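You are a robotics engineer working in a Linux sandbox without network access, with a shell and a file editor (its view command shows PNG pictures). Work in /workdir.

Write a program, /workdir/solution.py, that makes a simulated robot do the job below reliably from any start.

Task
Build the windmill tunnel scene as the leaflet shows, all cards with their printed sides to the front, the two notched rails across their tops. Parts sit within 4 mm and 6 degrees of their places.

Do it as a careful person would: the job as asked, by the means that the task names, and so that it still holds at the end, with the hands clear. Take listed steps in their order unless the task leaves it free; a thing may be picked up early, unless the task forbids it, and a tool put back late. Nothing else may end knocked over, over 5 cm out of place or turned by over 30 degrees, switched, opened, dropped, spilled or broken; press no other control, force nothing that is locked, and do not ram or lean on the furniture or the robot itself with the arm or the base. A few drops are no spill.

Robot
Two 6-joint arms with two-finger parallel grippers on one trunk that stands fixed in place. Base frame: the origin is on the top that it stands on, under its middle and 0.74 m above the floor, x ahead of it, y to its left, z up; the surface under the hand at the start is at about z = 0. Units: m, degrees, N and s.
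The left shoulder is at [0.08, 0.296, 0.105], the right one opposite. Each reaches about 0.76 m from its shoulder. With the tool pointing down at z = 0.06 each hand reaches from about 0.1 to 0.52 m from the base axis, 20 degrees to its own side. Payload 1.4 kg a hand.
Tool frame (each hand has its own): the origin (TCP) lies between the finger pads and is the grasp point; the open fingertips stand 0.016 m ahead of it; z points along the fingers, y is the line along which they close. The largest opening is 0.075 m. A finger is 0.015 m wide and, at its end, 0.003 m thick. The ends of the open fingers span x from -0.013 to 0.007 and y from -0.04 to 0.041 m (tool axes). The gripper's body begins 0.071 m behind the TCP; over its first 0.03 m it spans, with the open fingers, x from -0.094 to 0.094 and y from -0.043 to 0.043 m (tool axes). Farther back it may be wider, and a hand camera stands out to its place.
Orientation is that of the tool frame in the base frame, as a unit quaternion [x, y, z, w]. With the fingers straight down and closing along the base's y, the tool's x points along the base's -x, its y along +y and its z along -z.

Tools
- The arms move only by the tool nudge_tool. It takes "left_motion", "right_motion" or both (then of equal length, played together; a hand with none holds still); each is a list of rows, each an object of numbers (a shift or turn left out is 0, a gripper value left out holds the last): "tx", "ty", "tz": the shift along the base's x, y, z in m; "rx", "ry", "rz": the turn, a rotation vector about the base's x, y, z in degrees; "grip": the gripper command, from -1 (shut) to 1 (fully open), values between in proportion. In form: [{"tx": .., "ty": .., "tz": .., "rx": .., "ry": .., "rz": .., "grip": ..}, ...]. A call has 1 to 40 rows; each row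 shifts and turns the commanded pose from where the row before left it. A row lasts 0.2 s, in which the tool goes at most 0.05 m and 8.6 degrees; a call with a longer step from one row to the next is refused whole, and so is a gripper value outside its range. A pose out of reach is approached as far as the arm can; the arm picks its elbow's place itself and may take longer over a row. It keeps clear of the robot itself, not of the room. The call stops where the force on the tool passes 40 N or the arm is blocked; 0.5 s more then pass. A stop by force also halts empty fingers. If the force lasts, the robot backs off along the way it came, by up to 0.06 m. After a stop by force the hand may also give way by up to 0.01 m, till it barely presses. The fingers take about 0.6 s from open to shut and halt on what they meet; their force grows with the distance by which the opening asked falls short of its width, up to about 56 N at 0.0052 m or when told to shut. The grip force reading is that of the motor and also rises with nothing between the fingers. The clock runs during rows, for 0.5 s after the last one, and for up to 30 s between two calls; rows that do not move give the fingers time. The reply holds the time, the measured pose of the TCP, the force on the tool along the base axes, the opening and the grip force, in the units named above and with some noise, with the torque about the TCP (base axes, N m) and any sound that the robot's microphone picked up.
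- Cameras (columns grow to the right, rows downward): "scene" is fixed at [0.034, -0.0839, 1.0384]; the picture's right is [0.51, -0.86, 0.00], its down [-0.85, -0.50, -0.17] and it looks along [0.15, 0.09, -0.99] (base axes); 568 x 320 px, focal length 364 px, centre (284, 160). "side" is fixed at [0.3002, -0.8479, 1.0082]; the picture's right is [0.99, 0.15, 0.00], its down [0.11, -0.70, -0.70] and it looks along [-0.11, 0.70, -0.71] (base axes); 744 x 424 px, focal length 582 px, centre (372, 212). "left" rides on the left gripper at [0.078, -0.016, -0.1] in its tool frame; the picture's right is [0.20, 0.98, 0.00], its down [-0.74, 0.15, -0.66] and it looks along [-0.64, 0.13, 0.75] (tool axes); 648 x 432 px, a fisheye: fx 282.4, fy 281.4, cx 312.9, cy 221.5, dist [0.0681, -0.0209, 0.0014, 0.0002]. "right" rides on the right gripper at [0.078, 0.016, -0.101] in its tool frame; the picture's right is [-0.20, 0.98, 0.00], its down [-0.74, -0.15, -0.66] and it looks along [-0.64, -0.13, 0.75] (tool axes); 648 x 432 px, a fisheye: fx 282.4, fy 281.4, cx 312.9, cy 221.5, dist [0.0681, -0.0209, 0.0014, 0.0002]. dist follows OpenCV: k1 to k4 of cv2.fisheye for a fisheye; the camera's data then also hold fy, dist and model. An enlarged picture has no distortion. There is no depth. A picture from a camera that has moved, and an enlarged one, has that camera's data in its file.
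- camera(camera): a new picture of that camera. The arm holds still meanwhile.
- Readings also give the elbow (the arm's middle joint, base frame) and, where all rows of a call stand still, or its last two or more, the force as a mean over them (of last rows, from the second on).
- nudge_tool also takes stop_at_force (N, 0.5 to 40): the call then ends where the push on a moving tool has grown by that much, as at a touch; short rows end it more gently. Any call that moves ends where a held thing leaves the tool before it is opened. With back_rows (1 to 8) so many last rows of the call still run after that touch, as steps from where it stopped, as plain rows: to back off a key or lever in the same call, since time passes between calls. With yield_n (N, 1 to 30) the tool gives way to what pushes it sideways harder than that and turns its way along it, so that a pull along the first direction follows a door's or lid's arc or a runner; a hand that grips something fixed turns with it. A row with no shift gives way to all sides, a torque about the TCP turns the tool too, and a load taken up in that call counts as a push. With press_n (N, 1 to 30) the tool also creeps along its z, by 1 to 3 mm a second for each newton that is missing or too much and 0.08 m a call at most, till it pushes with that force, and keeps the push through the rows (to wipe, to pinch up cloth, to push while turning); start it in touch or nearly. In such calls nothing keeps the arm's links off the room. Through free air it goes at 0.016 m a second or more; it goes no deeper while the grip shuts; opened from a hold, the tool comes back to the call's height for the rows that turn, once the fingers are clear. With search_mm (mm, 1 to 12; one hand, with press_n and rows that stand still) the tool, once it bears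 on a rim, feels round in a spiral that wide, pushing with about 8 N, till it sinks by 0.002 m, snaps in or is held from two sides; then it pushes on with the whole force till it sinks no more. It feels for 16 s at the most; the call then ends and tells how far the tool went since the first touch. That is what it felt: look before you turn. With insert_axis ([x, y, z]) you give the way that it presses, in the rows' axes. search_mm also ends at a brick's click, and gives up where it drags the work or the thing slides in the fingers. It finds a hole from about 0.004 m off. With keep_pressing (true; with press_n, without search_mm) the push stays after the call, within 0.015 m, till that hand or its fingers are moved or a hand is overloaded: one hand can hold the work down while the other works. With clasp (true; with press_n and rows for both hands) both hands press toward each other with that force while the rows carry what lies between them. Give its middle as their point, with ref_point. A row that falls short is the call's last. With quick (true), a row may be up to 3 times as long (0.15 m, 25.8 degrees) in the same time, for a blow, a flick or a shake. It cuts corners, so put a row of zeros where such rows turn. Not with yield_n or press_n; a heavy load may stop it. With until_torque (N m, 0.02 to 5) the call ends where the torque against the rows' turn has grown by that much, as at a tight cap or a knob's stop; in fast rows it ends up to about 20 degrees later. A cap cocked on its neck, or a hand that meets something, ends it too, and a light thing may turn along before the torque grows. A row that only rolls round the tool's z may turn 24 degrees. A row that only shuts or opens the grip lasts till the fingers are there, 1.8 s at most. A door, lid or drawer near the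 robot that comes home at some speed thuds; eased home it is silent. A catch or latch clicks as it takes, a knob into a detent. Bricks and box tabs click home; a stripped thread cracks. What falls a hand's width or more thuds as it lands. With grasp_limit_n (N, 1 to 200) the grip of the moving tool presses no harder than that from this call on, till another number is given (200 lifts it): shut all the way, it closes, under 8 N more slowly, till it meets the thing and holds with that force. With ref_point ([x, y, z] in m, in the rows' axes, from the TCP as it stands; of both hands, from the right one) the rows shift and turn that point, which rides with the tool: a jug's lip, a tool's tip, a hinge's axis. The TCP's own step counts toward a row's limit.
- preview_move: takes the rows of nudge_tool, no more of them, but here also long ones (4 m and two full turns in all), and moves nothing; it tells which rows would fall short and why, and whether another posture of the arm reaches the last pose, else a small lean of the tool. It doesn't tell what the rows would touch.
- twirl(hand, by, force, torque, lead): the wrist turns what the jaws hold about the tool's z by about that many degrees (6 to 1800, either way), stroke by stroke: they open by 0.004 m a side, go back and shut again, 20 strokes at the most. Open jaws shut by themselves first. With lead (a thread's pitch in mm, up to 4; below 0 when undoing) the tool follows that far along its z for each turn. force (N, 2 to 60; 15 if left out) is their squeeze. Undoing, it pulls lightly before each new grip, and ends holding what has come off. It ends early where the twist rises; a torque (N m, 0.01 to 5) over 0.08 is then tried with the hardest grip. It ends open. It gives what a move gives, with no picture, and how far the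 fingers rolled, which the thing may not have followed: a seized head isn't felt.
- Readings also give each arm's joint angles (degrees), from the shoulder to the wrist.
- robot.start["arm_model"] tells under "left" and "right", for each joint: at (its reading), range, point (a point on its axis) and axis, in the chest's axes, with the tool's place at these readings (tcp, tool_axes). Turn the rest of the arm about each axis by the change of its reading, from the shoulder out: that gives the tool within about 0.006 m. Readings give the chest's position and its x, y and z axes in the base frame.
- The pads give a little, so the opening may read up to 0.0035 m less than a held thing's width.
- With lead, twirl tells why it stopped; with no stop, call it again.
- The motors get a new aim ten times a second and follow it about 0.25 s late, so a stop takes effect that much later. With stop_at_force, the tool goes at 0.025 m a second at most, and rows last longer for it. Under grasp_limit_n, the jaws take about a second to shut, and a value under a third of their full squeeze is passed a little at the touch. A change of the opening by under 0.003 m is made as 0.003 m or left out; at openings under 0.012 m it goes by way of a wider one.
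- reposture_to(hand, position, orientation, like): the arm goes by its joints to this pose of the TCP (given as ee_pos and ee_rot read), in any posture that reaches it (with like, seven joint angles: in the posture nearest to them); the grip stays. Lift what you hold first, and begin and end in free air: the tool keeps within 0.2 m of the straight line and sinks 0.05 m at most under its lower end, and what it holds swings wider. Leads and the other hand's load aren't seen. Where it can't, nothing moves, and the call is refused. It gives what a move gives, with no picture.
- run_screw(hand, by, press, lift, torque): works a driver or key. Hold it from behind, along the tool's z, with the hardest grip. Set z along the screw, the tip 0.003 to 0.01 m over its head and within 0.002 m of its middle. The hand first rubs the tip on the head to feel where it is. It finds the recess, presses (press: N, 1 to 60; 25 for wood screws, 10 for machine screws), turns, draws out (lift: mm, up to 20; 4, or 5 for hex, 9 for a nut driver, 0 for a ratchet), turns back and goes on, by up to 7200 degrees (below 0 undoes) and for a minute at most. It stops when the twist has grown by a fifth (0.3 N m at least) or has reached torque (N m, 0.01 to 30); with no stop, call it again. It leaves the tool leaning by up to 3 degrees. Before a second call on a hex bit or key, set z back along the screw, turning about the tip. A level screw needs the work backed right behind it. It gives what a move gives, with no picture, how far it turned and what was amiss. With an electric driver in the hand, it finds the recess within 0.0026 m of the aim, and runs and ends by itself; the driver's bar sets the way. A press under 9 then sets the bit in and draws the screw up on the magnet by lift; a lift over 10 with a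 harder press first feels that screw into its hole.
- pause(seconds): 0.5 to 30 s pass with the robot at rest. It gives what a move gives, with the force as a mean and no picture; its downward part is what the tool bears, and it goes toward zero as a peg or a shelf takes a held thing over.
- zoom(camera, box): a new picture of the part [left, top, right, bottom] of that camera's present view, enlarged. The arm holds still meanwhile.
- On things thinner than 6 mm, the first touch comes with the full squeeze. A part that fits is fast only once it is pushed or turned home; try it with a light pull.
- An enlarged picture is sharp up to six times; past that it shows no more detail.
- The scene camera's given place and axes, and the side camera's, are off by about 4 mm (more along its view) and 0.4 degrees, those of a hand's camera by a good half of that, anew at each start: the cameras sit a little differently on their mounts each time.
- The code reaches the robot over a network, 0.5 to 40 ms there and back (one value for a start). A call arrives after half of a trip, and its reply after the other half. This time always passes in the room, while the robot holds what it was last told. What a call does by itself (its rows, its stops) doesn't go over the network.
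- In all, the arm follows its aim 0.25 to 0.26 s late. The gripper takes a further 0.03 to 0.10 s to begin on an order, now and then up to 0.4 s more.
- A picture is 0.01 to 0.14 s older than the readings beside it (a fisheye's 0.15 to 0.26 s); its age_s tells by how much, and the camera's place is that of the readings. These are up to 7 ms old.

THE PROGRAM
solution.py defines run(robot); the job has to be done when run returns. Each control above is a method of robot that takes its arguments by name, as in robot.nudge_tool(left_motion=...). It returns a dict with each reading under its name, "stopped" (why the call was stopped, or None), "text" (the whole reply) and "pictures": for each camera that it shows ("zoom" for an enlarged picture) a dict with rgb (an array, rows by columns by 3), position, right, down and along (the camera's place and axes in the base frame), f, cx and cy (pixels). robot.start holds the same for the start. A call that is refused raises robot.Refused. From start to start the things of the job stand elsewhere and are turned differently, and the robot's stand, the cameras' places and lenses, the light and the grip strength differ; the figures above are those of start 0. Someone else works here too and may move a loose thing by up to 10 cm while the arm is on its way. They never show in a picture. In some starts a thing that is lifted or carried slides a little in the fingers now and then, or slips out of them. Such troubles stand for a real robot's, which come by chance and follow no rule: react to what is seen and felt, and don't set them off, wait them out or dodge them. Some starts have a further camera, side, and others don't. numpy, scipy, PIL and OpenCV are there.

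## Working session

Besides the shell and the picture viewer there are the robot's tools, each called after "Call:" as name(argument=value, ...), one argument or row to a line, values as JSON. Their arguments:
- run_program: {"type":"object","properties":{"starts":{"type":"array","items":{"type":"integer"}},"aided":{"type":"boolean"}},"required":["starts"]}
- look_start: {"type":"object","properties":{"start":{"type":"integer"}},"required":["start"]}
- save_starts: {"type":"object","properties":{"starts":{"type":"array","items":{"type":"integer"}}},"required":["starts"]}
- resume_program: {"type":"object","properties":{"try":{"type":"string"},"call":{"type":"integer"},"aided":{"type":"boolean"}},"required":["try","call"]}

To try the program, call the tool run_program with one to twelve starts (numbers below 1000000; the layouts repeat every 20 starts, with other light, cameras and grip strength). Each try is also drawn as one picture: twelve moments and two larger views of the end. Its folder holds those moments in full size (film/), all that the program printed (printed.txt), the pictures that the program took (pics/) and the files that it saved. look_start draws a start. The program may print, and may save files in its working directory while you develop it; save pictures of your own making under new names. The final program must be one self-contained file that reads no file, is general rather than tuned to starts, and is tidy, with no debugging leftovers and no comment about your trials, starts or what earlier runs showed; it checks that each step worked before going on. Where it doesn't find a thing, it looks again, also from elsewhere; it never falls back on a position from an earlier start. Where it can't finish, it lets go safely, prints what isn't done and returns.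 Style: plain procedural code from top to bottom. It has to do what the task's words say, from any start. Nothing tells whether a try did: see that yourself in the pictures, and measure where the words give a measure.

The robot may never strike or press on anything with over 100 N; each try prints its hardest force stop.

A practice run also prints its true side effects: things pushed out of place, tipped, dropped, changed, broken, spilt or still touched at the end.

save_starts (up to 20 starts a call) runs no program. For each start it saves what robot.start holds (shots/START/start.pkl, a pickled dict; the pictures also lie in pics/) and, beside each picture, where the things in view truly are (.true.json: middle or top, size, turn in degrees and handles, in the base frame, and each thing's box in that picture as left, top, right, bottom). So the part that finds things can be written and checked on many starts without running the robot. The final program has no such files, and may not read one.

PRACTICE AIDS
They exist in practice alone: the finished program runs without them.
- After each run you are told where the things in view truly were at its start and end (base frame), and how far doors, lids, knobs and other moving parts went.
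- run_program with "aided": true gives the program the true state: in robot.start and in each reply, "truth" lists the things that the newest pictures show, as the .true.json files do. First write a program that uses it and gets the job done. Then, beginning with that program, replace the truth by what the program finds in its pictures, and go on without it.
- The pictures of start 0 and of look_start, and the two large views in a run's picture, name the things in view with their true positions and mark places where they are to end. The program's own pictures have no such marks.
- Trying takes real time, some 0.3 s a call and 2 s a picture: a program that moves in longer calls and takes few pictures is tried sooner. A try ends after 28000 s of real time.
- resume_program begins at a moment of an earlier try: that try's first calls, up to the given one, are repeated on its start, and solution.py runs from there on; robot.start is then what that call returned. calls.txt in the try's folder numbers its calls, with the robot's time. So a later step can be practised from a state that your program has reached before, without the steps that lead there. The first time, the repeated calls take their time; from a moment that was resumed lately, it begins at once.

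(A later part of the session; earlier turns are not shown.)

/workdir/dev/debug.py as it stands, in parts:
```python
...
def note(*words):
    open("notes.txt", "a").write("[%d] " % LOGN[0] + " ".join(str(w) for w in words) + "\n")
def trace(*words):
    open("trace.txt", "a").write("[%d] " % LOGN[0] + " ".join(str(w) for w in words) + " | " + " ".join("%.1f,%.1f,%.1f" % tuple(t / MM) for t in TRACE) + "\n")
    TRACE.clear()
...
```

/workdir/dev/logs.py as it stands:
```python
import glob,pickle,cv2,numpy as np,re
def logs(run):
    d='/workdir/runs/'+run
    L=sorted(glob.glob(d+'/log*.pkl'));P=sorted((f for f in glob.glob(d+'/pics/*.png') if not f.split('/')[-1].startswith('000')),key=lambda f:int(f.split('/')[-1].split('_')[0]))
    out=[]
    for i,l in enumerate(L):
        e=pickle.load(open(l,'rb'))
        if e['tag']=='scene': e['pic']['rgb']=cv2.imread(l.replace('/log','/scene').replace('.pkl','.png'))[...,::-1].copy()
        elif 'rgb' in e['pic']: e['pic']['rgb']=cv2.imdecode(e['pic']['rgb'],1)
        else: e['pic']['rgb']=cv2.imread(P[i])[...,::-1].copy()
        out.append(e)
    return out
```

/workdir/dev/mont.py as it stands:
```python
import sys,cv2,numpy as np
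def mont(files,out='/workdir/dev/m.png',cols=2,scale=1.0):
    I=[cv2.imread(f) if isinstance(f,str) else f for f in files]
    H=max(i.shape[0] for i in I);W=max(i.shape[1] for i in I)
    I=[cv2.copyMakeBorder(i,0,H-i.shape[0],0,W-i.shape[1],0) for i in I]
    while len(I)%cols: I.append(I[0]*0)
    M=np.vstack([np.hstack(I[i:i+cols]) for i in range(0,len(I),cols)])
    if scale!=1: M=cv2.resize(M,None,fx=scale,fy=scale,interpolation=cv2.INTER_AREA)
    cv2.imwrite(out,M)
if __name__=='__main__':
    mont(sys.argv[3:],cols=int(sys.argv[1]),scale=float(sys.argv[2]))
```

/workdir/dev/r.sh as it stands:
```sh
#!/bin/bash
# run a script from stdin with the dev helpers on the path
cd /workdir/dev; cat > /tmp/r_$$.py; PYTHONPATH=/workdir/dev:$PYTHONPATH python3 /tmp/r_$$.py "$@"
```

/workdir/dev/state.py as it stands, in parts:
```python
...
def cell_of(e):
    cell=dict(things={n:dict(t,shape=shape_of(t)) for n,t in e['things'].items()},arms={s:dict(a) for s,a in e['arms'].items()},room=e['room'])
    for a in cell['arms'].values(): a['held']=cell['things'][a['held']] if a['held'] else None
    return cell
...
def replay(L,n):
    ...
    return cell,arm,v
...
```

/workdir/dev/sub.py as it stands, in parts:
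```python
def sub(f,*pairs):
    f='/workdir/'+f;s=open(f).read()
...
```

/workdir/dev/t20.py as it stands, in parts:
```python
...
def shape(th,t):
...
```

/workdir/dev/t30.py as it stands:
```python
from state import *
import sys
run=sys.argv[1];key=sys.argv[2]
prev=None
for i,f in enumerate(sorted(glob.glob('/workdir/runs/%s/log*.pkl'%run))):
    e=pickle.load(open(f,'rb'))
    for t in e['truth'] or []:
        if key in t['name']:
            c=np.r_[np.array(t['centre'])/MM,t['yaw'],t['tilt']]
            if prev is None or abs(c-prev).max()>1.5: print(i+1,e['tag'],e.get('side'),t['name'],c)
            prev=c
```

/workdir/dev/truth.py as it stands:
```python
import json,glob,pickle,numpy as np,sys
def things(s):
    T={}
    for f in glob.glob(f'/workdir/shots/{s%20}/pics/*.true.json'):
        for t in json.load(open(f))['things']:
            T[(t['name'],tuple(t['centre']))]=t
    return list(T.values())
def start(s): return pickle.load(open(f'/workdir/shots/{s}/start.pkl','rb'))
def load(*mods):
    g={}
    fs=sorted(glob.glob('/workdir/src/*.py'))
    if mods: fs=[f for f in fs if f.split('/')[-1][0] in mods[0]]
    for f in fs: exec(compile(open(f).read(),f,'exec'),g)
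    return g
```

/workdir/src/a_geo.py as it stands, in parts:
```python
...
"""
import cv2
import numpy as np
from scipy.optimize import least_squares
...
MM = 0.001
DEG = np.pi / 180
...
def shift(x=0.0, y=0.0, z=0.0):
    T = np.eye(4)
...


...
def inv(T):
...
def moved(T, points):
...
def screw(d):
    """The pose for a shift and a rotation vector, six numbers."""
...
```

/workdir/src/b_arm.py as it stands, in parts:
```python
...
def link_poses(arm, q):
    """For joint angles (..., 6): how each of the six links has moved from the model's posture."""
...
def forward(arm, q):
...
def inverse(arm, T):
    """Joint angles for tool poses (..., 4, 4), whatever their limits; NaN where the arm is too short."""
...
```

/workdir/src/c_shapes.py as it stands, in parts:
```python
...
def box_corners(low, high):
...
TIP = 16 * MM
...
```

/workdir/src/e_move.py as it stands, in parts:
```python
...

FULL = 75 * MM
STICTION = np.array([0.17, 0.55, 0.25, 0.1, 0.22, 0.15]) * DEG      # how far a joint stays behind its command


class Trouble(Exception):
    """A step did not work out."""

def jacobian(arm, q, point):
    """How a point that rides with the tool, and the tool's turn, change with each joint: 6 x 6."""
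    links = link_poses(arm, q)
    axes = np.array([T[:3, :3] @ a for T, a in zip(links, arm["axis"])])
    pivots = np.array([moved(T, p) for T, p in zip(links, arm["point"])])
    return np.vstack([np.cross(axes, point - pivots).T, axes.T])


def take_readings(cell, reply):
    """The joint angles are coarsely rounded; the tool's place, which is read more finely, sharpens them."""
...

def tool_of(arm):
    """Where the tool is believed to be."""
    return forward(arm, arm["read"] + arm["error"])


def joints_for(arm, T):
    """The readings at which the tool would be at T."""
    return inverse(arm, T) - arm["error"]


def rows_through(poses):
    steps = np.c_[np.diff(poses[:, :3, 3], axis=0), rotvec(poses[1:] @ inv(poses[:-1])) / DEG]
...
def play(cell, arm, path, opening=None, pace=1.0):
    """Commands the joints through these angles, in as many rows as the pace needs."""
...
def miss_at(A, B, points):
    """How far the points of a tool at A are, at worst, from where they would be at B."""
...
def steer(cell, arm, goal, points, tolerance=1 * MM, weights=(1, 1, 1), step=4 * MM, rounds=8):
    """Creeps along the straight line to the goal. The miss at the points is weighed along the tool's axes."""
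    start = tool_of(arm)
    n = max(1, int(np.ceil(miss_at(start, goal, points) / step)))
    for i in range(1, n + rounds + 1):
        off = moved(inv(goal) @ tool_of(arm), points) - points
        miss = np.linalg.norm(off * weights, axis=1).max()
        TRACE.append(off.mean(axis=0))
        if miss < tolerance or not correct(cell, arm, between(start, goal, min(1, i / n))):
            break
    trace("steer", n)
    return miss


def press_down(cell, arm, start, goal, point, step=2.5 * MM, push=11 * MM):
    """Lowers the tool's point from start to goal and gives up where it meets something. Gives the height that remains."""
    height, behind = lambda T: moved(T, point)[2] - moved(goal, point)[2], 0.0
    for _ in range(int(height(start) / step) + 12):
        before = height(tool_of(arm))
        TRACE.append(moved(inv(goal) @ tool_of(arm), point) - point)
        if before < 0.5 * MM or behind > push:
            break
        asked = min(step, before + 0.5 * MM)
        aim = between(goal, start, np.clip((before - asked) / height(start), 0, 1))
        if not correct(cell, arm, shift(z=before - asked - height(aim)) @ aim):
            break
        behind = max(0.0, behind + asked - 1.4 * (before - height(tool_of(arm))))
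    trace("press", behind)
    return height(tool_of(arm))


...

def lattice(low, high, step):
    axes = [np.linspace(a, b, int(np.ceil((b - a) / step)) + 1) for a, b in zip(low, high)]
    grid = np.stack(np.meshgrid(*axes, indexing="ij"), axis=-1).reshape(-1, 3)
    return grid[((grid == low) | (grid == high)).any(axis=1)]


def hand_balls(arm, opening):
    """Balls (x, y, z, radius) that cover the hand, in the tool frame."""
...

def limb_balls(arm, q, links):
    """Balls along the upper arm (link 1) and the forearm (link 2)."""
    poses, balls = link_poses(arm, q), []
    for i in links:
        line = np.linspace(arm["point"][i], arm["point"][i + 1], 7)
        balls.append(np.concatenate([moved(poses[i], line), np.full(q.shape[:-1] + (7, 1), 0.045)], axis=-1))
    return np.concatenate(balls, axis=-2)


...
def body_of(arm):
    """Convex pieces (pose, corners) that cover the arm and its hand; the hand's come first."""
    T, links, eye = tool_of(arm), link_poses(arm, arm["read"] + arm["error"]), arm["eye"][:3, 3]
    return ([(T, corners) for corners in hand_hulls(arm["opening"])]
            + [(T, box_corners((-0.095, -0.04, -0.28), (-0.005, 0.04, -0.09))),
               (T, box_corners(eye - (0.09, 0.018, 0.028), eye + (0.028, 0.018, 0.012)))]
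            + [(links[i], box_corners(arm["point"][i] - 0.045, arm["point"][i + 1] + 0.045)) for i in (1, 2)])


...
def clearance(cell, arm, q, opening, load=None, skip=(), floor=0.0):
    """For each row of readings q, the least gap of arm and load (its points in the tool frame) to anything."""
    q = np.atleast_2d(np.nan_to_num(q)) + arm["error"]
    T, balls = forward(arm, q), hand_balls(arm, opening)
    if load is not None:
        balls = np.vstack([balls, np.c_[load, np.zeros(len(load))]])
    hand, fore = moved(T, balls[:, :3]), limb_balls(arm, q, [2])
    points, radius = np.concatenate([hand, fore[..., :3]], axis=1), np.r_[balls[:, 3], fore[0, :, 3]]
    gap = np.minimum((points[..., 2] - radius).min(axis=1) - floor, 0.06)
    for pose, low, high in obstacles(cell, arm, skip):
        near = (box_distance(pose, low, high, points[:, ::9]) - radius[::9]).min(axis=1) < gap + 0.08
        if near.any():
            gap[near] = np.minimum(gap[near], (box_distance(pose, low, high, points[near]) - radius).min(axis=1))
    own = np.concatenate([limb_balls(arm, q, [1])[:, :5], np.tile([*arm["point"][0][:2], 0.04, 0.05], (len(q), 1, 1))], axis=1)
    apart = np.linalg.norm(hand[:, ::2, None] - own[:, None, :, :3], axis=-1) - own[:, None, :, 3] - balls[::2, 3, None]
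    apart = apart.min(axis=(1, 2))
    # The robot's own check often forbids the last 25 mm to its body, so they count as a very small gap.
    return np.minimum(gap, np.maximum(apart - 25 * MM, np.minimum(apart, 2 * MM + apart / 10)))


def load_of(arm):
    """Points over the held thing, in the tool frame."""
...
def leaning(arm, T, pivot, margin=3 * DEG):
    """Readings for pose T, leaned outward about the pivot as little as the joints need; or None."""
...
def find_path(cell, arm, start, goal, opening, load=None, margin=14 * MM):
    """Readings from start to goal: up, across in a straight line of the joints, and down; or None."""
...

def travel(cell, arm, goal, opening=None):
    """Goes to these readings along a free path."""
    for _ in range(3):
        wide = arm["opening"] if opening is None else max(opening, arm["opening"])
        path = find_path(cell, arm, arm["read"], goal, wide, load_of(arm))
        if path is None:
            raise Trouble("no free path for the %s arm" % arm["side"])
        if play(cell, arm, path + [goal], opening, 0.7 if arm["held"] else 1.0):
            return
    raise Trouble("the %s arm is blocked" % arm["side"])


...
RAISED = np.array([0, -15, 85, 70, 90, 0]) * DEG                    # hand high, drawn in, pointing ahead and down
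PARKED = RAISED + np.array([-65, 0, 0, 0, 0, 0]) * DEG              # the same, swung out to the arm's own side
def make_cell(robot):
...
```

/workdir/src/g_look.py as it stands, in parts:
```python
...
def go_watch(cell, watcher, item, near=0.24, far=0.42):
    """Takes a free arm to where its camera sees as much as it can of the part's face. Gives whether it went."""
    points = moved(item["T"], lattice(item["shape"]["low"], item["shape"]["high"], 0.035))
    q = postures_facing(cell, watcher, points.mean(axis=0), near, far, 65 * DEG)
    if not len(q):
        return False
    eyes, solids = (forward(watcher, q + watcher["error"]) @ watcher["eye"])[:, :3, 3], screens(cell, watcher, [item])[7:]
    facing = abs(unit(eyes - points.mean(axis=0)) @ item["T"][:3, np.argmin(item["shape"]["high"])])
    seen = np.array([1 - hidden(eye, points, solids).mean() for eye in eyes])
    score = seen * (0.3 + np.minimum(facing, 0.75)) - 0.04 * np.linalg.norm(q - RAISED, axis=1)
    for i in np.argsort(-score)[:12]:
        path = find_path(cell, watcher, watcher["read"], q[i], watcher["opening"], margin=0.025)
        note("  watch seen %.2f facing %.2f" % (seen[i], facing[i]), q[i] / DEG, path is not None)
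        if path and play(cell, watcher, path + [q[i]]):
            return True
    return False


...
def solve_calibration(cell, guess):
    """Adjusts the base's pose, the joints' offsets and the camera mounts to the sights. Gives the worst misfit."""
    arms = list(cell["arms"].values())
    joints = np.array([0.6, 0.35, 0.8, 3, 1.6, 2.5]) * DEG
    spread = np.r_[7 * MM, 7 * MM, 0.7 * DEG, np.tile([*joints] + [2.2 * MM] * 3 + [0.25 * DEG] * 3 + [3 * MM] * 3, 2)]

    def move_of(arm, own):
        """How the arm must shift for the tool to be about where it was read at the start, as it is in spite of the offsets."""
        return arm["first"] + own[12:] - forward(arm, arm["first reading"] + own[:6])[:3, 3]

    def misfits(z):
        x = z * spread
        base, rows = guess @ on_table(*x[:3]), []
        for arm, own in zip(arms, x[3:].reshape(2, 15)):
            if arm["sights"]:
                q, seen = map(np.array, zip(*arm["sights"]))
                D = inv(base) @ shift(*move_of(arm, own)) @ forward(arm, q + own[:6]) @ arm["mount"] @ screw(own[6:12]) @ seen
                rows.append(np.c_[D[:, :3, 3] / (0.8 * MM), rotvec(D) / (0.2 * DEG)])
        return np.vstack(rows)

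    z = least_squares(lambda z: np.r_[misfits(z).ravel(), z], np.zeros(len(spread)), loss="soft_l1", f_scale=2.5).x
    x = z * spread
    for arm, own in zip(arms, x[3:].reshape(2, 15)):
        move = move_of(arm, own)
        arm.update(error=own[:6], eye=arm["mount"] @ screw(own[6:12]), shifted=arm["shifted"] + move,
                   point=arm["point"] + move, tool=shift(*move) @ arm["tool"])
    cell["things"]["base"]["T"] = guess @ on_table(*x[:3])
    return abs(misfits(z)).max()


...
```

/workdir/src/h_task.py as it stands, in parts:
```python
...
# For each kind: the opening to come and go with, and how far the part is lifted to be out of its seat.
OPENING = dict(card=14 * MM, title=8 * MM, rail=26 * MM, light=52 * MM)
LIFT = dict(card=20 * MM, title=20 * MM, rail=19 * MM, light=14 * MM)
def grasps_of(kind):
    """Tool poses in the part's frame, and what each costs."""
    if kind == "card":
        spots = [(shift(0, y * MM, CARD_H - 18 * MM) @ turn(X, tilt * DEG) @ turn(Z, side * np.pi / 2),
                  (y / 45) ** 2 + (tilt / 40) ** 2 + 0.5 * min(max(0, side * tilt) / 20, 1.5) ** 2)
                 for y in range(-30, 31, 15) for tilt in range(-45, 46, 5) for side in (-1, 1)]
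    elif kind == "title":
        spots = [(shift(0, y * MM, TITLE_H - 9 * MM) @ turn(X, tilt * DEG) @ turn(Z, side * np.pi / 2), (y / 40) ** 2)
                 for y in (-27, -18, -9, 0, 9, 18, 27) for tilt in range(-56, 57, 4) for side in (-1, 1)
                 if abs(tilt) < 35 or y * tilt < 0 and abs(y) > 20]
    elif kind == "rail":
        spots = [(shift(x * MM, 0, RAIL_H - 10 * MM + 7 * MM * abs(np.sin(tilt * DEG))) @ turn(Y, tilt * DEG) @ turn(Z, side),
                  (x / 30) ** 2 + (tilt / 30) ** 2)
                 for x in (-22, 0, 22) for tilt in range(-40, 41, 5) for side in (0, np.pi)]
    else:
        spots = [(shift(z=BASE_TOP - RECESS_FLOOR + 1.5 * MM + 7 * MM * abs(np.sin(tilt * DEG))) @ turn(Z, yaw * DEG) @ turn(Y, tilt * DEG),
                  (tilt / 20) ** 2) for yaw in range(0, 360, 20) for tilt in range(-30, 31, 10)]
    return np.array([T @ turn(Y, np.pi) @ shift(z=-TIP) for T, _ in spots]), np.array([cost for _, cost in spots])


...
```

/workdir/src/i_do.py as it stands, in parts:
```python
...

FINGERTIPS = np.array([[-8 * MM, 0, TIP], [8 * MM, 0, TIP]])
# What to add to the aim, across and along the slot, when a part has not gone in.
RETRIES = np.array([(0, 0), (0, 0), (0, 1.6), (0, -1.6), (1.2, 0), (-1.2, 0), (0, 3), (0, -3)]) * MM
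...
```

```bash
cd /workdir/dev; ./r.sh <<'E'
from state import *
rows=[]
for d in sorted(glob.glob('/workdir/runs/01[678]_*')):
    for i,f in enumerate(sorted(glob.glob(d+'/log*.pkl'))):
        e=pickle.load(open(f,'rb'))
        for s,a in e['arms'].items():
            if e.get('side')==s:
                rows.append(np.r_[a['read'],a['command']-a['read'],a['error']]/DEG)
                if abs(a['command']-a['read']).max()>3*DEG: print(d[-11:],i+1,s,a['read']/DEG,(a['command']-a['read'])/DEG,a['error']/DEG)
R=np.array(rows);np.save('/tmp/R.npy',R)
print(np.percentile(R[:,6:12],[1,10,50,90,99],axis=0))
k=R[:,3]+R[:,15]>78
print(R[k][np.argsort(R[k][:,3]+R[k][:,15])][::max(1,k.sum()//25)][:,[3,4,5,9,15]])
E
```

```text
016_start21 33 right [ 56.6  51.   21.7  76.   81.9 -25.5] [  0.2   7.3 -14.2  11.8  -0.2   0.2] [-1.7  0.3  0.9  4.6 -0.7 -3.6]
016_start21 54 right [ 64.5  47.5  29.7  81.5  84.4 -18.8] [ 0.   0.3 -2.2  6.3  0.1  0.2] [-1.7  0.3  0.9  4.6 -0.7 -3.6]
016_start24 34 left [ 45.8  51.5  22.1  85.6  74.5 -38.8] [ 0.1 -1.1  3.1 -1.5  0.2  0.4] [-1.8 -0.   0.1  0.6 -1.1  0.6]
017_start30 30 left [ 56.6  49.5  27.2  81.4  83.  -16.7] [ 0.3 -1.3  3.6 -2.2  0.1  0.2] [-1.  -0.2 -0.2 -2.   0.1  1.8]
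017_start30 37 left [ 45.   45.4  35.9  73.5  75.8 -25.9] [ 0.6  2.  -3.1  1.   0.5  0.7] [-1.  -0.2 -0.2 -2.   0.1  1.8]
017_start33 3 left [13.1 29.1 67.4 78.8 68.1 -0.9] [ 0.   0.6 -0.2  4.6  0.4  0.5] [0. 0. 0. 0. 0. 0.]
018_start32 32 right [ 51.2  44.2  36.5  82.   70.7 -42.9] [ 0.2  1.8 -3.1  1.4  0.2  0.2] [ 0.1  0.1  0.1 -1.2  1.2  0.2]
018_start33 3 left [13.  29.4 67.1 78.8 68.  -0.8] [0.1 0.2 0.1 4.6 0.5 0.4] [0. 0. 0. 0. 0. 0.]
018_start33 27 left [ 40.3  45.   37.9  73.3  72.8 111.7] [ 0.   1.2 -1.2  8.  -0.2  0.3] [-1.2  0.   1.8  6.4 -1.2  0.3]
018_start33 32 left [ 24.4 -51.8 111.8  70.1  86.1   6.1] [-22.   -0.7   0.2  -1.  -19.1 -13.6] [-1.2  0.   1.8  6.4 -1.2  0.3]
018_start33 36 left [ 23.8 -51.9 112.   70.   85.1   5.1] [-21.5  -0.6   0.   -1.  -18.1 -12.6] [-1.2  0.   1.8  6.4 -1.2  0.3]
018_start33 39 left [ 39.9 -59.  126.   56.9  96.1  20.7] [-17.3  -2.    0.8  -2.9 -15.   -9.3] [-1.2  0.   1.8  6.4 -1.2  0.3]
018_start33 43 left [ 39.5 -59.1 126.1  56.9  95.5  20.1] [-16.9  -2.    0.6  -2.9 -14.4  -8.7] [-1.2  0.   1.8  6.4 -1.2  0.3]
018_start33 47 left [ 39.5 -59.1 126.3  56.8  95.4  20.1] [-16.9  -2.    0.5  -2.8 -14.3  -8.7] [-1.2  0.   1.8  6.4 -1.2  0.3]
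018_start33 50 left [ 39.4 -59.1 126.3  56.8  95.4  20. ] [-16.8  -1.9   0.4  -2.8 -14.3  -8.6] [-1.2  0.   1.8  6.4 -1.2  0.3]
018_start33 52 right [ 47.8  48.1  31.2  82.3  71.9 -48.6] [ 0.4  1.6 -3.4  1.9 -0.2  0.3] [-0.7  0.3  0.2 -0.8 -0.5  2.1]
018_start33 53 left [ 39.4 -59.1 126.4  56.8  95.4  20. ] [-16.8  -1.9   0.4  -2.8 -14.3  -8.6] [-1.2  0.   1.8  6.4 -1.2  0.3]
018_start33 54 left [  8.2   4.9  92.3  72.6  91.2 -83.6] [-4.6  3.9 -6.5  4.  -5.3 -4.3] [-1.2  0.   1.8  6.4 -1.2  0.3]
018_start33 55 left [ 46.7  18.5  75.8  76.6  92.3 -39.2] [-4.5 -1.6 -0.3 -0.7 -4.2 -3.4] [-1.2  0.   1.8  6.4 -1.2  0.3]
018_start33 57 left [ 42.2  15.9  79.4  71.9  87.5 -43. ] [-4.9 -2.3  0.  -0.3 -5.1 -3.8] [-1.2  0.   1.8  6.4 -1.2  0.3]
018_start33 58 left [ 41.9  16.5  78.3  72.6  87.5 -42.8] [-4.6 -1.4 -0.2 -0.3 -4.7 -3.6] [-1.2  0.   1.8  6.4 -1.2  0.3]
018_start33 59 left [ 42.2  17.4  76.9  74.3  87.9 -42.9] [-4.5 -1.4 -0.8  0.  -4.8 -3.7] [-1.2  0.   1.8  6.4 -1.2  0.3]
018_start33 63 left [ 61.3 -45.  116.   64.4 109.8  45.5] [-6.4 -3.7  1.3 -3.3 -2.6 -5.7] [-1.2  0.   1.8  6.4 -1.2  0.3]
018_start33 65 right [ 52.5  41.8  42.1  78.3  72.7 -43.6] [ 0.3  2.6 -5.1  3.1  0.1 -0.1] [-0.7  0.3  0.2 -0.8 -0.5  2.1]
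018_start33 66 left [ 61.1 -45.  116.1  64.4 109.7  45.2] [-6.2 -3.7  1.2 -3.3 -2.5 -5.4] [-1.2  0.   1.8  6.4 -1.2  0.3]
018_start33 67 left [  6.8  21.5  72.6  76.3  91.  -84.8] [-3.7  4.9 -9.9  6.2 -5.1 -3.5] [-1.2  0.   1.8  6.4 -1.2  0.3]
018_start33 68 left [ 52.3  13.   82.5  76.1  92.4 -33.4] [-4.3 -2.7  1.  -1.8 -3.9 -3.4] [-1.2  0.   1.8  6.4 -1.2  0.3]
018_start33 70 left [ 47.8   9.9  86.7  70.6  88.  -37.4] [-4.9 -3.2  1.5 -1.3 -4.8 -4. ] [-1.2  0.   1.8  6.4 -1.2  0.3]
018_start33 71 left [ 47.6  10.4  85.3  69.2  87.9 -37.5] [-4.8 -2.1  0.4 -0.5 -4.4 -3.6] [-1.2  0.   1.8  6.4 -1.2  0.3]
018_start33 73 left [ 64.5   5.3 120.7  81.   97.2 -73.7] [-7.1 -1.3 -0.9  1.9 -1.3 -6. ] [-1.2  0.   1.8  6.4 -1.2  0.3]
018_start33 75 left [  67.2    1.6  102.2   56.4  119.5 -111.7] [-4.5  0.4 -4.2  4.9 -5.2 -2.7] [-1.2  0.   1.8  6.4 -1.2  0.3]
018_start33 77 left [  66.2    0.3  104.5   54.9  121.3 -111.9] [-4.5 -0.3 -4.7  4.6 -4.4 -3. ] [-1.2  0.   1.8  6.4 -1.2  0.3]
018_start33 78 left [  66.     0.3  105.1   54.5  121.6 -111.9] [-5.  -0.7 -4.9  5.3 -4.9 -3.2] [-1.2  0.   1.8  6.4 -1.2  0.3]
018_start33 79 left [  65.9    0.3  103.6   55.9  121.2 -111.9] [-4.7 -1.  -4.5  4.5 -5.2 -3.1] [-1.2  0.   1.8  6.4 -1.2  0.3]
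018_start33 81 left [  66.4    0.1  105.3   54.4  121.6 -111.7] [-4.5 -0.7 -4.   4.6 -4.8 -2.9] [-1.2  0.   1.8  6.4 -1.2  0.3]
018_start33 82 left [  66.5    0.4  105.7   53.9  120.8 -111.7] [-4.6  0.  -4.6  5.3 -5.  -2.6] [-1.2  0.   1.8  6.4 -1.2  0.3]
018_start33 84 left [-51.7  -6.9 128.1  69.3  50.8 -68.5] [-2.2  3.8 -3.6  1.2 -4.5 -2.2] [-1.2  0.   1.8  6.4 -1.2  0.3]
018_start33 85 left [ -1.4 -15.7 128.4  59.4  96.2  81.3] [ 0.   0.2 -2.3 -0.   4.6  0.5] [-1.2  0.   1.8  6.4 -1.2  0.3]
018_start33 86 left [31.8 10.8 80.7 75.9 95.7 36.7] [-1.7 -2.2  0.8 -3.   1.4 -2. ] [-1.2  0.   1.8  6.4 -1.2  0.3]
018_start33 88 left [31.   8.5 84.8 70.3 98.2 35.1] [-2.3 -3.1  1.  -3.   1.3 -1.8] [-1.2  0.   1.8  6.4 -1.2  0.3]
018_start33 89 left [30.4  9.  84.2 71.2 98.  35. ] [-2.4 -2.3  1.  -3.1  0.7 -2.4] [-1.2  0.   1.8  6.4 -1.2  0.3]
018_start33 94 left [100.  -42.9 121.4  75.9 127.5  73.5] [ 0.2 -3.7  0.3  1.5  4.4 -1.8] [-1.2  0.   1.8  6.4 -1.2  0.3]
018_start33 96 left [ 99.7 -43.2 121.7  76.  128.   72.6] [ 0.5 -3.4  0.   1.4  3.8 -0.9] [-1.2  0.   1.8  6.4 -1.2  0.3]
018_start33 98 left [ 99.7 -43.2 121.7  76.  128.   72.6] [ 0.5 -3.4 -0.   1.4  3.8 -0.9] [-1.2  0.   1.8  6.4 -1.2  0.3]
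018_start35 39 right [ 51.8  49.   29.1  79.5  74.6 -38.1] [ 0.1  2.5 -4.1  2.2 -0.1  0.3] [-0.4 -0.   0.2  1.8 -0.5 -2.3]
018_start35 75 left [ 67.6 -58.5 126.1  75.  114.1  51.6] [ 3.8 -0.2  0.2  1.1  2.5  3.3] [-0.4 -0.3  0.5 -0.7  0.3 -0.6]
018_start35 77 left [ 67.6 -58.6 126.2  75.  114.2  51.6] [ 3.7 -0.1  0.1  1.2  2.4  3.3] [-0.4 -0.3  0.5 -0.7  0.3 -0.6]
018_start35 79 left [ 67.7 -58.6 126.2  75.  114.2  51.6] [ 3.7 -0.1  0.1  1.1  2.4  3.3] [-0.4 -0.3  0.5 -0.7  0.3 -0.6]
[[-4.5 -1.9 -2.5 -1.4 -4.5 -3.4]
 [-0.3 -0.7 -0.9 -0.7 -0.4 -0.4]
 [ 0.1  0.2 -0.  -0.1  0.   0.1]
 [ 0.4  0.8  0.6  0.6  0.5  0.5]
 [ 1.3  1.4  1.3  2.7  1.3  1.2]]
[[  75.7   74.8  109.3    0.1    2.3]
 [  76.5   74.8  -33.8    0.3    1.8]
 [  78.2   85.4   -3.     0.3    0.3]
 [  72.4   97.5   34.8   -2.7    6.4]
 [  81.2   76.4  -38.5   -0.9   -2.2]
 [  77.    83.   -39.    -0.3    2.3]
 [  77.8   87.9  -41.3    0.1    1.7]
 [  79.1   90.5  -42.7    0.5    0.6]
 [  80.3   83.5  -82.8    0.1   -0.2]
 [  82.3  105.9  105.1    0.    -1.9]
 [  78.9   99.3   43.4    0.3    1.7]
 [  78.   109.4 -109.     0.2    2.8]
 [  81.8   68.6  -46.5   -1.    -0.6]
 [  78.2   90.5  106.6   -0.1    3.2]
 [  78.4   87.1  -44.4    0.5    3.2]
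 [  82.3   79.   107.5    0.5   -0.3]
 [  81.7   91.5  -96.5    0.1    0.6]
 [  80.7  123.1  100.9    0.5    1.8]
 [  83.7   67.1 -109.     0.    -1. ]
 [  76.6   92.3  -39.2   -0.7    6.4]
 [  80.9   75.4  -56.8    0.5    2.3]
 [  84.    87.8   80.8    0.    -0.4]
 [  83.6  117.4 -112.2    0.2    0.6]
 [  84.5   85.9  -33.2    0.2    0.6]
 [  79.7   81.5  -89.3    2.5    6. ]
 [  83.    92.8   88.8    0.3    3.9]]
```

```bash
cd /workdir; cat > dev/probe1.py <<'E'
def run(robot):
    cell = make_cell(robot)
    for arm in cell["arms"].values():
        T = tool_of(arm)
        up = [leaning(arm, shift(z=s) @ T, moved(T, TIP * Z) + s * Z) for s in (0.02, 0.04, 0.06)]
        play(cell, arm, up + [np.r_[up[-1][0], RAISED[1:]], PARKED])
    arm = cell["arms"]["left"]
    for lean in (50, 70, 90, 110, 130):
        out = []
        for roll in (-110, -55, 0, 55, 110):
            q = np.array([20, 5, 50, 60, lean, roll]) * DEG
            play(cell, arm, [q, q]); q[3] = 86 * DEG
            ok = play(cell, arm, [q, q, q], pace=0.5)
            out.append("%.1f%s" % (arm["read"][3] / DEG, "" if ok else "*"))
        print("lean", lean, out)
    q = np.array([40.3, 45, 37.9, 60, 72.8, 111.7]) * DEG
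    play(cell, arm, [np.r_[q[0], 0, 50 * DEG, q[3:]], q, q]); q[3] = 84 * DEG
    play(cell, arm, [q, q, q], pace=0.5); print(arm["read"] / DEG, cell["reply"]["left_contact_force"])
    r = robot.camera(camera="scene")
    if "side" in robot.start["pictures"]: robot.camera(camera="side")
    q[3] = 60 * DEG; play(cell, arm, [q, np.r_[q[0], 0, 50 * DEG, q[3:]]])
    q = np.array([20, 5, 50, 60, 90, 0]) * DEG; play(cell, arm, [q, q])
    q2 = q + np.array([2, 1, -2, 2, 1, 1]) * DEG; T = forward(arm, q2)
    t0 = cell["reply"]["clock"]
    r = robot.reposture_to(hand="left", position=T[:3, 3].tolist(), orientation=Rotation.from_matrix(T[:3, :3]).as_quat().tolist(), like=np.insert(q2 / DEG, 2, 0).tolist())
    take_readings(cell, r); print(r["clock"] - t0, r["text"][:200], (q2 - arm["read"]) / DEG); arm["command"] = q2
    play(cell, arm, [PARKED, PARKED]); print((PARKED - arm["read"]) / DEG)
E
./build.sh dev/probe1.py; cat build.sh
```

```text
#!/bin/bash
# usage: build.sh [extra files]   (development build with debug helpers)
cd /workdir; cat src/[a-z]_*.py dev/debug.py "$@" > solution.py; python3 -c "import ast;ast.parse(open('solution.py').read())"
```

Call:
run_program(
  starts=[33],
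  aided=true,
)

```text
start 33: the program ran to its end; ended at 180 s after 60 calls; force stops 0; side effects: none; picture: runs/019_start33/film.png
truly, at the start (base frame, m): slotted base middle [0.375, 0.1, 0.012], turned -84.0 degrees; cream arch card middle [0.474, 0.314, 0.063], turned -89.0 degrees; pink tulip card middle [0.446, -0.128, 0.063], turned -108.0 degrees; yellow fence card middle [0.402, 0.313, 0.063], turned -89.0 degrees; green tree card middle [0.48, -0.14, 0.063], turned -108.0 degrees; red windmill card middle [0.412, -0.117, 0.063], turned -108.0 degrees; blue sky card middle [0.438, 0.313, 0.063], turned -89.0 degrees; white title card middle [0.376, -0.105, 0.023], turned -108.0 degrees; battery tea light middle [0.146, 0.068, 0.018], turned -102.0 degrees; notched top rail middle [0.187, 0.29, 0.012], turned -36.0 degrees; notched top rail middle [0.295, 0.295, 0.012], turned -5.0 degrees; spacing stick middle [0.36, -0.29, 0.007], turned 0.0 degrees; spacing stick middle [0.36, -0.345, 0.007], turned 0.0 degrees; letter d block middle [0.365, -0.417, 0.012], turned -90.0 degrees; letter t block middle [0.44, -0.417, 0.012], turned -90.0 degrees; card rack middle [0.439, 0.313, 0.01], turned -89.0 degrees
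truly, at the end (base frame, m): slotted base middle [0.375, 0.1, 0.012], turned -84.0 degrees; cream arch card middle [0.474, 0.314, 0.063], turned -89.0 degrees; pink tulip card middle [0.446, -0.128, 0.063], turned -108.0 degrees; yellow fence card middle [0.402, 0.313, 0.063], turned -89.0 degrees; green tree card middle [0.48, -0.14, 0.063], turned -108.0 degrees; red windmill card middle [0.412, -0.117, 0.063], turned -108.0 degrees; blue sky card middle [0.438, 0.313, 0.063], turned -89.0 degrees; white title card middle [0.376, -0.105, 0.023], turned -108.0 degrees; battery tea light middle [0.146, 0.068, 0.018], turned -102.0 degrees; notched top rail middle [0.187, 0.29, 0.012], turned -36.0 degrees; notched top rail middle [0.295, 0.295, 0.012], turned -5.0 degrees; thumb nut middle [0.227, -0.48, 0.006], turned 90.0 degrees; red clamp bar middle [0.238, -0.63, 0.005], turned -90.0 degrees; letter e block middle [0.29, -0.485, 0.012], turned -90.0 degrees; brad tin middle [0.305, 0.655, 0.008], turned -80.0 degrees; letter n block middle [0.29, -0.417, 0.012], turned -90.0 degrees
lean 50 ['81.2', '81.2', '81.2', '81.3', '81.2']
lean 70 ['82.1', '82.1', '82.2', '82.2', '82.1']
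lean 90 ['82.9', '82.9', '82.9', '82.9', '82.9']
lean 110 ['83.6', '83.6', '83.6', '83.7', '83.6']
lean 130 ['84.6', '84.6', '84.6', '84.5', '84.7']
[ 40.2  45.2  38.7  73.7  72.4 111.8] [-3.3, 1.3, -4.4]
0.6999999999999886 clock: 175.0
left_ee_pos: [0.4386, 0.15, 0.4165]
left_ee_rot: [0.15, 0.833, -0.099, 0.523]
left_contact_force: [-2.2, 1.6, -5.1]
left_moment: [0.0, -0.06, -0.05]
left_gripper_width: 0.075
left_gripper [ 0.1  0.1 -0.1  0.2  0.   0.1]
[-0.1  0.  -0.2  0.7  0.1  0.6]
```

```bash
cd /workdir/dev; ./r.sh <<'E'
from state import *
L=logs('018_start33')
c,a,v=replay(L,27)
print(a['shifted']/MM)
for q in [(20,5,50,81.2,50,0),(20,5,50,82.9,90,0),(20,5,50,84.6,130,0),(40.2,45.2,38.7,73.7,72.4,111.8),(13,29.4,67.1,78.8,68,-.8),(64.5,5.3,120.7,81,97.2,-73.7)]:
    q=np.array(q)*DEG
    print(q/DEG,inverse(a,shift(*a['shifted'])@forward(a,q+a['error']))/DEG)
E
```

```text
[35.   0.1 -2.9]
[20.   5.  50.  81.2 50.   0. ] [16.6 14.  41.  91.  47.5 -2.2]
[20.   5.  50.  82.9 90.   0. ] [16.6 13.1 42.7 90.4 87.5 -1.6]
[ 20.    5.   50.   84.6 130.    0. ] [ 16.5  12.3  44.2  89.9 127.5  -2.1]
[ 40.2  45.2  38.7  73.7  72.4 111.8] [ 36.4  23.1   nan   nan  70.5 109.5]
[13.  29.4 67.1 78.8 68.  -0.8] [10.8 39.5 53.5 91.  66.8 -1.5]
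[ 64.5   5.3 120.7  81.   97.2 -73.7] [ 56.1   9.  118.8  86.5 100.1 -79.4]
```

```bash
cd /workdir; grep -n 'error"\]\|shifted\|slack(' src/*.py | cut -c1-170; cat dev/sub.py dev/truth.py dev/logs.py dev/lay20.py dev/t12.py
```

```text
src/b_arm.py:58:def slack(arm, q):
src/e_move.py:27:        arm["read"] = q + J.T @ np.linalg.solve(J @ J.T + 0.2 ** 2 * np.eye(3), reply[side + "_ee_pos"] + arm["shifted"] - place)
src/e_move.py:46:    return forward(arm, arm["read"] + arm["error"])
src/e_move.py:51:    return inverse(arm, T) - arm["error"]
src/e_move.py:178:    T, links, eye = tool_of(arm), link_poses(arm, arm["read"] + arm["error"]), arm["eye"][:3, 3]
src/e_move.py:196:    q = np.atleast_2d(np.nan_to_num(q)) + arm["error"]
src/e_move.py:226:    good = slack(arm, q) > margin
src/e_move.py:232:    T = forward(arm, q + arm["error"])
src/e_move.py:243:            step = leaning(arm, shift(*d) @ T, low + d, min(3 * DEG, slack(arm, q)))
src/e_move.py:312:        arm.update(mount=mount, eye=mount, lens=picture, error=np.zeros(6), shifted=np.zeros(3), held=None,
src/g_look.py:116:    q = q[(slack(arm, q) > 4 * DEG) & (q[:, 2] > 45 * DEG)][:400]
src/g_look.py:126:    eyes, solids = (forward(watcher, q + watcher["error"]) @ watcher["eye"])[:, :3, 3], screens(cell, watcher, [item])[7:]
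src/g_look.py:195:        arm.update(error=own[:6], eye=arm["mount"] @ screw(own[6:12]), shifted=arm["shifted"] + move,
src/g_look.py:231:        note(arm["side"], len(arm["sights"]), "misfit %.1f" % misfit, arm["error"] / DEG, (inv(arm["mount"]) @ arm["eye"])[:3, 3] / MM, base["T"][:2, 3]
src/h_task.py:64:        room = np.minimum(slack(arm, low), slack(arm, high))
src/i_do.py:25:    return forward(arm, q + arm["error"])
def sub(f,*pairs):
    f='/workdir/'+f;s=open(f).read()
    for a,b in pairs:
        assert a in s,(f,a);s=s.replace(a,b)
    open(f,'w').write(s)
import json,glob,pickle,numpy as np,sys
def things(s):
    T={}
    for f in glob.glob(f'/workdir/shots/{s%20}/pics/*.true.json'):
        for t in json.load(open(f))['things']:
            T[(t['name'],tuple(t['centre']))]=t
    return list(T.values())
def start(s): return pickle.load(open(f'/workdir/shots/{s}/start.pkl','rb'))
def load(*mods):
    g={}
    fs=sorted(glob.glob('/workdir/src/*.py'))
    if mods: fs=[f for f in fs if f.split('/')[-1][0] in mods[0]]
    for f in fs: exec(compile(open(f).read(),f,'exec'),g)
    return g
import glob,pickle,cv2,numpy as np,re
def logs(run):
    d='/workdir/runs/'+run
    L=sorted(glob.glob(d+'/log*.pkl'));P=sorted((f for f in glob.glob(d+'/pics/*.png') if not f.split('/')[-1].startswith('000')),key=lambda f:int(f.split('/')[-1].split('_')[0]))
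    out=[]
    for i,l in enumerate(L):
        e=pickle.load(open(l,'rb'))
        if e['tag']=='scene': e['pic']['rgb']=cv2.imread(l.replace('/log','/scene').replace('.pkl','.png'))[...,::-1].copy()
        elif 'rgb' in e['pic']: e['pic']['rgb']=cv2.imdecode(e['pic']['rgb'],1)
        else: e['pic']['rgb']=cv2.imread(P[i])[...,::-1].copy()
        out.append(e)
    return out
from state import *
import time
def world(s):
    class R: start=start(s)
    cell=make_cell(R)
    for a in cell['arms'].values():
        a['read']=PARKED.copy(); a['command']=PARKED.copy(); a['opening']=0
    truth_survey(cell,things(s))
    return cell
def seat_it(cell,name,seat):
    cell['things'][name].update(T=cell['things'][seat[0]]['T']@seat[1],on=seat[0])
from lay20 import *
import sys
t0=time.time()
last_note=[None]
g['note']=lambda *w:last_note.__setitem__(0,w)
for s in map(int,sys.argv[1:]) if sys.argv[1:] else range(20):
    cell=world(s);row=[]
    for name in ["light"]+ORDER+["rail 1","rail 2","title"]:
        it=cell['things'][name];txt=''
        try:
            for k in range(4):
                arm,grasp,seat,done=next_move(cell,it,places_of(cell,name))
                txt+=arm['side'][0]+(last_note[0][3].split()[1] if k==0 else '')+('' if done else '>%s '%seat[0])
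                it.update(T=pose_of(cell,seat),on=seat[0])
                if done: break
            if name=='title': txt+=' %s %s'%(last_note[0][-2],last_note[0][-1]); best_way(cell,arm,it,seat,grasp);txt+=str(last_note[0][1])
        except Trouble:
            txt+='-'+''.join('%2d'%min(99,np.isfinite(merits(cell,a,it,st,grasps_of(it['kind'])[0])).sum()) for st in (seat_of(cell,it),places_of(cell,name)[0]) for a in cell['arms'].values())
            seat_it(cell,name,places_of(cell,name)[0])
        row.append(txt)
    print('%2d'%s,'|'.join(row))
print(time.time()-t0)
```

```bash
cd /workdir/dev; ./r.sh <<'E'
from sub import sub
sub('src/b_arm.py',('''def slack(arm, q):
    """How far the joints are from their nearest limit; negative beyond it."""
    room = np.minimum(q - arm["limits"][:, 0], arm["limits"][:, 1] - q)
    return np.nan_to_num(room, nan=-1.0).min(axis=-1)
''','''def tool_at(arm, q):
    """Where the tool really is at these readings, as far as the calibration tells."""
    return arm["shift"] @ forward(arm, q + arm["error"])


def tool_of(arm):
    return tool_at(arm, arm["read"])


def joints_for(arm, T):
    """The readings at which the tool would be at T."""
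    return inverse(arm, inv(arm["shift"]) @ T) - arm["error"]


def real_joints(arm, q):
    return inverse(arm, tool_at(arm, np.nan_to_num(q)))


def slack(arm, q, bend=0.0):
    """How far the joints, as read and as they really stand, are from a limit or the elbow from the least bend."""
    low, high = arm["limits"].T
    room = lambda q: np.nan_to_num(np.minimum(q - np.maximum(low, [-4, -4, bend, -4, -4, -4]), high - q), nan=-1).min(axis=-1)
    return np.minimum(room(q), room(real_joints(arm, q)) + 1.5 * DEG)
'''))
sub('src/e_move.py',(' + arm["shifted"] - place',' - place'),
('''def tool_of(arm):
    """Where the tool is believed to be."""
    return forward(arm, arm["read"] + arm["error"])


def joints_for(arm, T):
    """The readings at which the tool would be at T."""
    return inverse(arm, T) - arm["error"]


''',''),
('''    T, links, eye = tool_of(arm), link_poses(arm, arm["read"] + arm["error"]), arm["eye"][:3, 3]
''','''    T, links, eye = tool_of(arm), limb_poses(arm, arm["read"]), arm["eye"][:3, 3]
'''),
('''def limb_balls(arm, q, links):
    """Balls along the upper arm (link 1) and the forearm (link 2)."""
    poses, balls = link_poses(arm, q), []
    for i in links:
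        line = np.linspace(arm["point"][i], arm["point"][i + 1], 7)
        balls.append(np.concatenate([moved(poses[i], line), np.full(q.shape[:-1] + (7, 1), 0.045)], axis=-1))
    return np.concatenate(balls, axis=-2)
''','''def limb_poses(arm, q):
    real = real_joints(arm, q)
    return link_poses(arm, np.where(np.isnan(real).any(axis=-1, keepdims=True), q, real))
'''),
('''    q = np.atleast_2d(np.nan_to_num(q)) + arm["error"]
    T, balls = forward(arm, q), hand_balls(arm, opening)
''','''    q = np.atleast_2d(np.nan_to_num(q))
    T, links, balls = tool_at(arm, q), limb_poses(arm, q), hand_balls(arm, opening)
'''),
('''    hand, fore = moved(T, balls[:, :3]), limb_balls(arm, q, [2])
    points, radius = np.concatenate([hand, fore[..., :3]], axis=1), np.r_[balls[:, 3], fore[0, :, 3]]
''','''    hand = moved(T, balls[:, :3])
    upper, fore = [moved(links[i], np.linspace(arm["point"][i], arm["point"][i + 1], 7)) for i in (1, 2)]
    points, radius = np.concatenate([hand, fore], axis=1), np.r_[balls[:, 3], [LIMB] * 7]
'''),
('''    own = np.concatenate([limb_balls(arm, q, [1])[:, :5], np.tile([*arm["point"][0][:2], 0.04, 0.05], (len(q), 1, 1))], axis=1)
    apart = np.linalg.norm(hand[:, ::2, None] - own[:, None, :, :3], axis=-1) - own[:, None, :, 3] - balls[::2, 3, None]
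    apart = apart.min(axis=(1, 2))
''','''    own = np.concatenate([upper[:, :5], np.tile([*arm["point"][0][:2], 0.04], (len(q), 1, 1))], axis=1)
    apart = np.linalg.norm(hand[:, ::2, None] - own[:, None], axis=-1) - ([LIMB] * 5 + [0.05]) - balls[::2, 3, None]
    apart = apart.min(axis=(1, 2))
'''),
('box_corners(arm["point"][i] - 0.045, arm["point"][i + 1] + 0.045)','box_corners(arm["point"][i] - LIMB, arm["point"][i + 1] + LIMB)'),
('''def lattice(low''','''LIMB = 45 * MM          # the radius of upper arm and forearm


def lattice(low'''),
('    T = forward(arm, q + arm["error"])\n    low','    T = tool_at(arm, q)\n    low'),
('shifted=np.zeros(3)','shift=np.eye(4)'),
# wind-up guard and relaxing
('''    start = tool_of(arm)
    n = max(1, int(np.ceil(miss_at(start, goal, points) / step)))
''','''    start, lead = tool_of(arm), arm["command"] - arm["read"]
    n = max(1, int(np.ceil(miss_at(start, goal, points) / step)))
'''),
('''            break
    trace("steer", n)
''','''            break
        if miss_at(forward(arm, arm["command"]), forward(arm, arm["read"] + lead), FINGERTIPS) > 15 * MM:
            note("strained")
            play(cell, arm, [arm["read"] + lead])                   # something holds the hand back
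            break
    trace("steer", n)
'''),
('''    """Lowers the tool's point from start to goal and gives up where it meets something. Gives the height that remains."""
    height, behind = lambda T: moved(T, point)[2] - moved(goal, point)[2], 0.0
''','''    """Lowers the tool's point from start to goal, or till it meets something, and then stops pressing.

    Gives the height that remained."""
    height, behind = lambda T: moved(T, point)[2] - moved(goal, point)[2], 0.0
    lead = arm["command"] - arm["read"]
'''),
('''    trace("press", behind)
    return height(tool_of(arm))
''','''    left = height(tool_of(arm))
    play(cell, arm, [arm["read"] + lead], pace=0.4)
    TRACE.append(moved(inv(goal) @ tool_of(arm), point) - point)
    trace("press", behind)
    return left
'''),
('''FULL = 75 * MM
''','''FULL = 75 * MM
FINGERTIPS = np.array([[-8 * MM, 0, TIP], [8 * MM, 0, TIP]])
'''),
('''def travel(cell, arm, goal, opening=None):
    """Goes to these readings along a free path."""
    for _ in range(3):
        wide = arm["opening"] if opening is None else max(opening, arm["opening"])
        path = find_path(cell, arm, arm["read"], goal, wide, load_of(arm))
        if path is None:
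            raise Trouble("no free path for the %s arm" % arm["side"])
        if play(cell, arm, path + [goal], opening, 0.7 if arm["held"] else 1.0):
            return
    raise Trouble("the %s arm is blocked" % arm["side"])
''','''def align(cell, arm, q):
    """Rows are steps from the commanded pose, which the robot may have cut short. This sets it outright, close by."""
    T = forward(arm, q)
    try:
        reply = cell["robot"].reposture_to(hand=arm["side"], position=T[:3, 3].tolist(), like=np.insert(q / DEG, 2, 0).tolist(),
                                           orientation=Rotation.from_matrix(T[:3, :3]).as_quat().tolist())
    except cell["robot"].Refused:
        return note("align refused")
    arm["command"] = q
    take_readings(cell, reply)


def travel(cell, arm, goal, opening=None, margin=14 * MM):
    """Goes to these readings along a free path."""
    for _ in range(3):
        wide = arm["opening"] if opening is None else max(opening, arm["opening"])
        path = find_path(cell, arm, arm["read"], goal, wide, load_of(arm), margin)
        if path is None:
            raise Trouble("no free path for the %s arm" % arm["side"])
        arrived = play(cell, arm, path + [goal], opening, 0.7 if arm["held"] else 1.0)
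        if not arrived or miss_at(forward(arm, goal), forward(arm, arm["read"]), np.outer([TIP, -0.2], Z)) > 14 * MM:
            note("align", arrived, (goal - arm["read"]) / DEG)
            align(cell, arm, goal if arrived else arm["read"])
        if arrived:
            return
    raise Trouble("the %s arm is blocked" % arm["side"])
'''))
sub('src/g_look.py',('(forward(watcher, q + watcher["error"]) @','(tool_at(watcher, q) @'),
('''    q = q[(slack(arm, q) > 4 * DEG) & (q[:, 2] > 45 * DEG)][:400]''','''    q = q[slack(arm, q, 41 * DEG) > 4 * DEG][:400]'''),
('''        move = move_of(arm, own)
        arm.update(error=own[:6], eye=arm["mount"] @ screw(own[6:12]), shifted=arm["shifted"] + move,
                   point=arm["point"] + move, tool=shift(*move) @ arm["tool"])
''','''        arm.update(error=own[:6], eye=arm["mount"] @ screw(own[6:12]), shift=shift(*move_of(arm, own)))
'''),
('''        path = find_path(cell, watcher, watcher["read"], q[i], watcher["opening"], margin=0.025)
        note("  watch seen %.2f facing %.2f" % (seen[i], facing[i]), q[i] / DEG, path is not None)
        if path and play(cell, watcher, path + [q[i]]):
            return True
    return False
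''','''        note("  watch seen %.2f facing %.2f" % (seen[i], facing[i]), q[i] / DEG)
        with suppress(Blocked):
            travel(cell, watcher, q[i], margin=0.025)
            return True
    return False
'''))
sub('src/e_move.py',('raise Trouble("no free path','raise Blocked("no free path'),('raise Trouble("the %s arm is blocked','raise Blocked("the %s arm is blocked'),
('''def jacobian(''','''class Blocked(Trouble):
    """An arm could not get there."""


def jacobian('''))
sub('src/a_geo.py',('import cv2\n','from contextlib import suppress\n\nimport cv2\n'))
sub('src/h_task.py',('''        room = np.minimum(slack(arm, low), slack(arm, high))
        room = np.minimum(room, np.nan_to_num(np.minimum(low, high)[:, 2]) - 24 * DEG)
''','''        room = np.minimum(slack(arm, low, 24 * DEG), slack(arm, high, 24 * DEG))
'''),('RAIL_H - 10 * MM + 7 * MM','RAIL_H - 8.5 * MM + 7 * MM'),('rail=26 * MM','rail=24 * MM'))
sub('src/i_do.py',('forward(arm, q + arm["error"])','tool_at(arm, q)'),('FINGERTIPS = np.array([[-8 * MM, 0, TIP], [8 * MM, 0, TIP]])\n',''))
sub('dev/state.py',('''    for a in cell['arms'].values(): a['held']''','''    for a in cell['arms'].values():
        if 'shifted' in a: m=a.pop('shifted');a.update(point=a['point']-m,tool=shift(*-m)@a['tool'],shift=shift(*m))
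    for a in cell['arms'].values(): a['held']'''))
E
cd /workdir; grep -n "forward(" src/*.py | cut -c1-150; cd dev; python3 mont.py 3 0.62 $(ls ../runs/01[678]_start{22,25,27,30,32,37}/scene001.png | head -6)
```

```text
src/b_arm.py:17:def forward(arm, q):
src/b_arm.py:60:    return arm["shift"] @ forward(arm, q + arm["error"])
src/e_move.py:30:        place = forward(arm, q)[:3, 3]
src/e_move.py:58:        probe = forward(arm, np.linspace(q, goal, 9))
src/e_move.py:62:        rows += rows_through(forward(arm, np.linspace(q, goal, max(1, int(np.ceil(8 * need / pace))) + 1)))
src/e_move.py:81:    rows = rows_through(forward(arm, np.vstack([np.linspace(arm["command"], np.r_[q[0], RAISED[1:5], q[5]], 12)[:-1],
src/e_move.py:117:        if miss_at(forward(arm, arm["command"]), forward(arm, arm["read"] + lead), FINGERTIPS) > 15 * MM:
src/e_move.py:291:    T = forward(arm, q)
src/e_move.py:309:        if not arrived or miss_at(forward(arm, goal), forward(arm, arm["read"]), np.outer([TIP, -0.2], Z)) > 14 * MM:
src/e_move.py:332:        mount = inv(forward(arm, arm["command"])) @ eye
src/g_look.py:179:        return arm["first"] + own[12:] - forward(arm, arm["first reading"] + own[:6])[:3, 3]
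src/g_look.py:187:                D = inv(base) @ shift(*move_of(arm, own)) @ forward(arm, q + own[:6]) @ arm["mount"] @ screw(own[6:12]) @ seen
```

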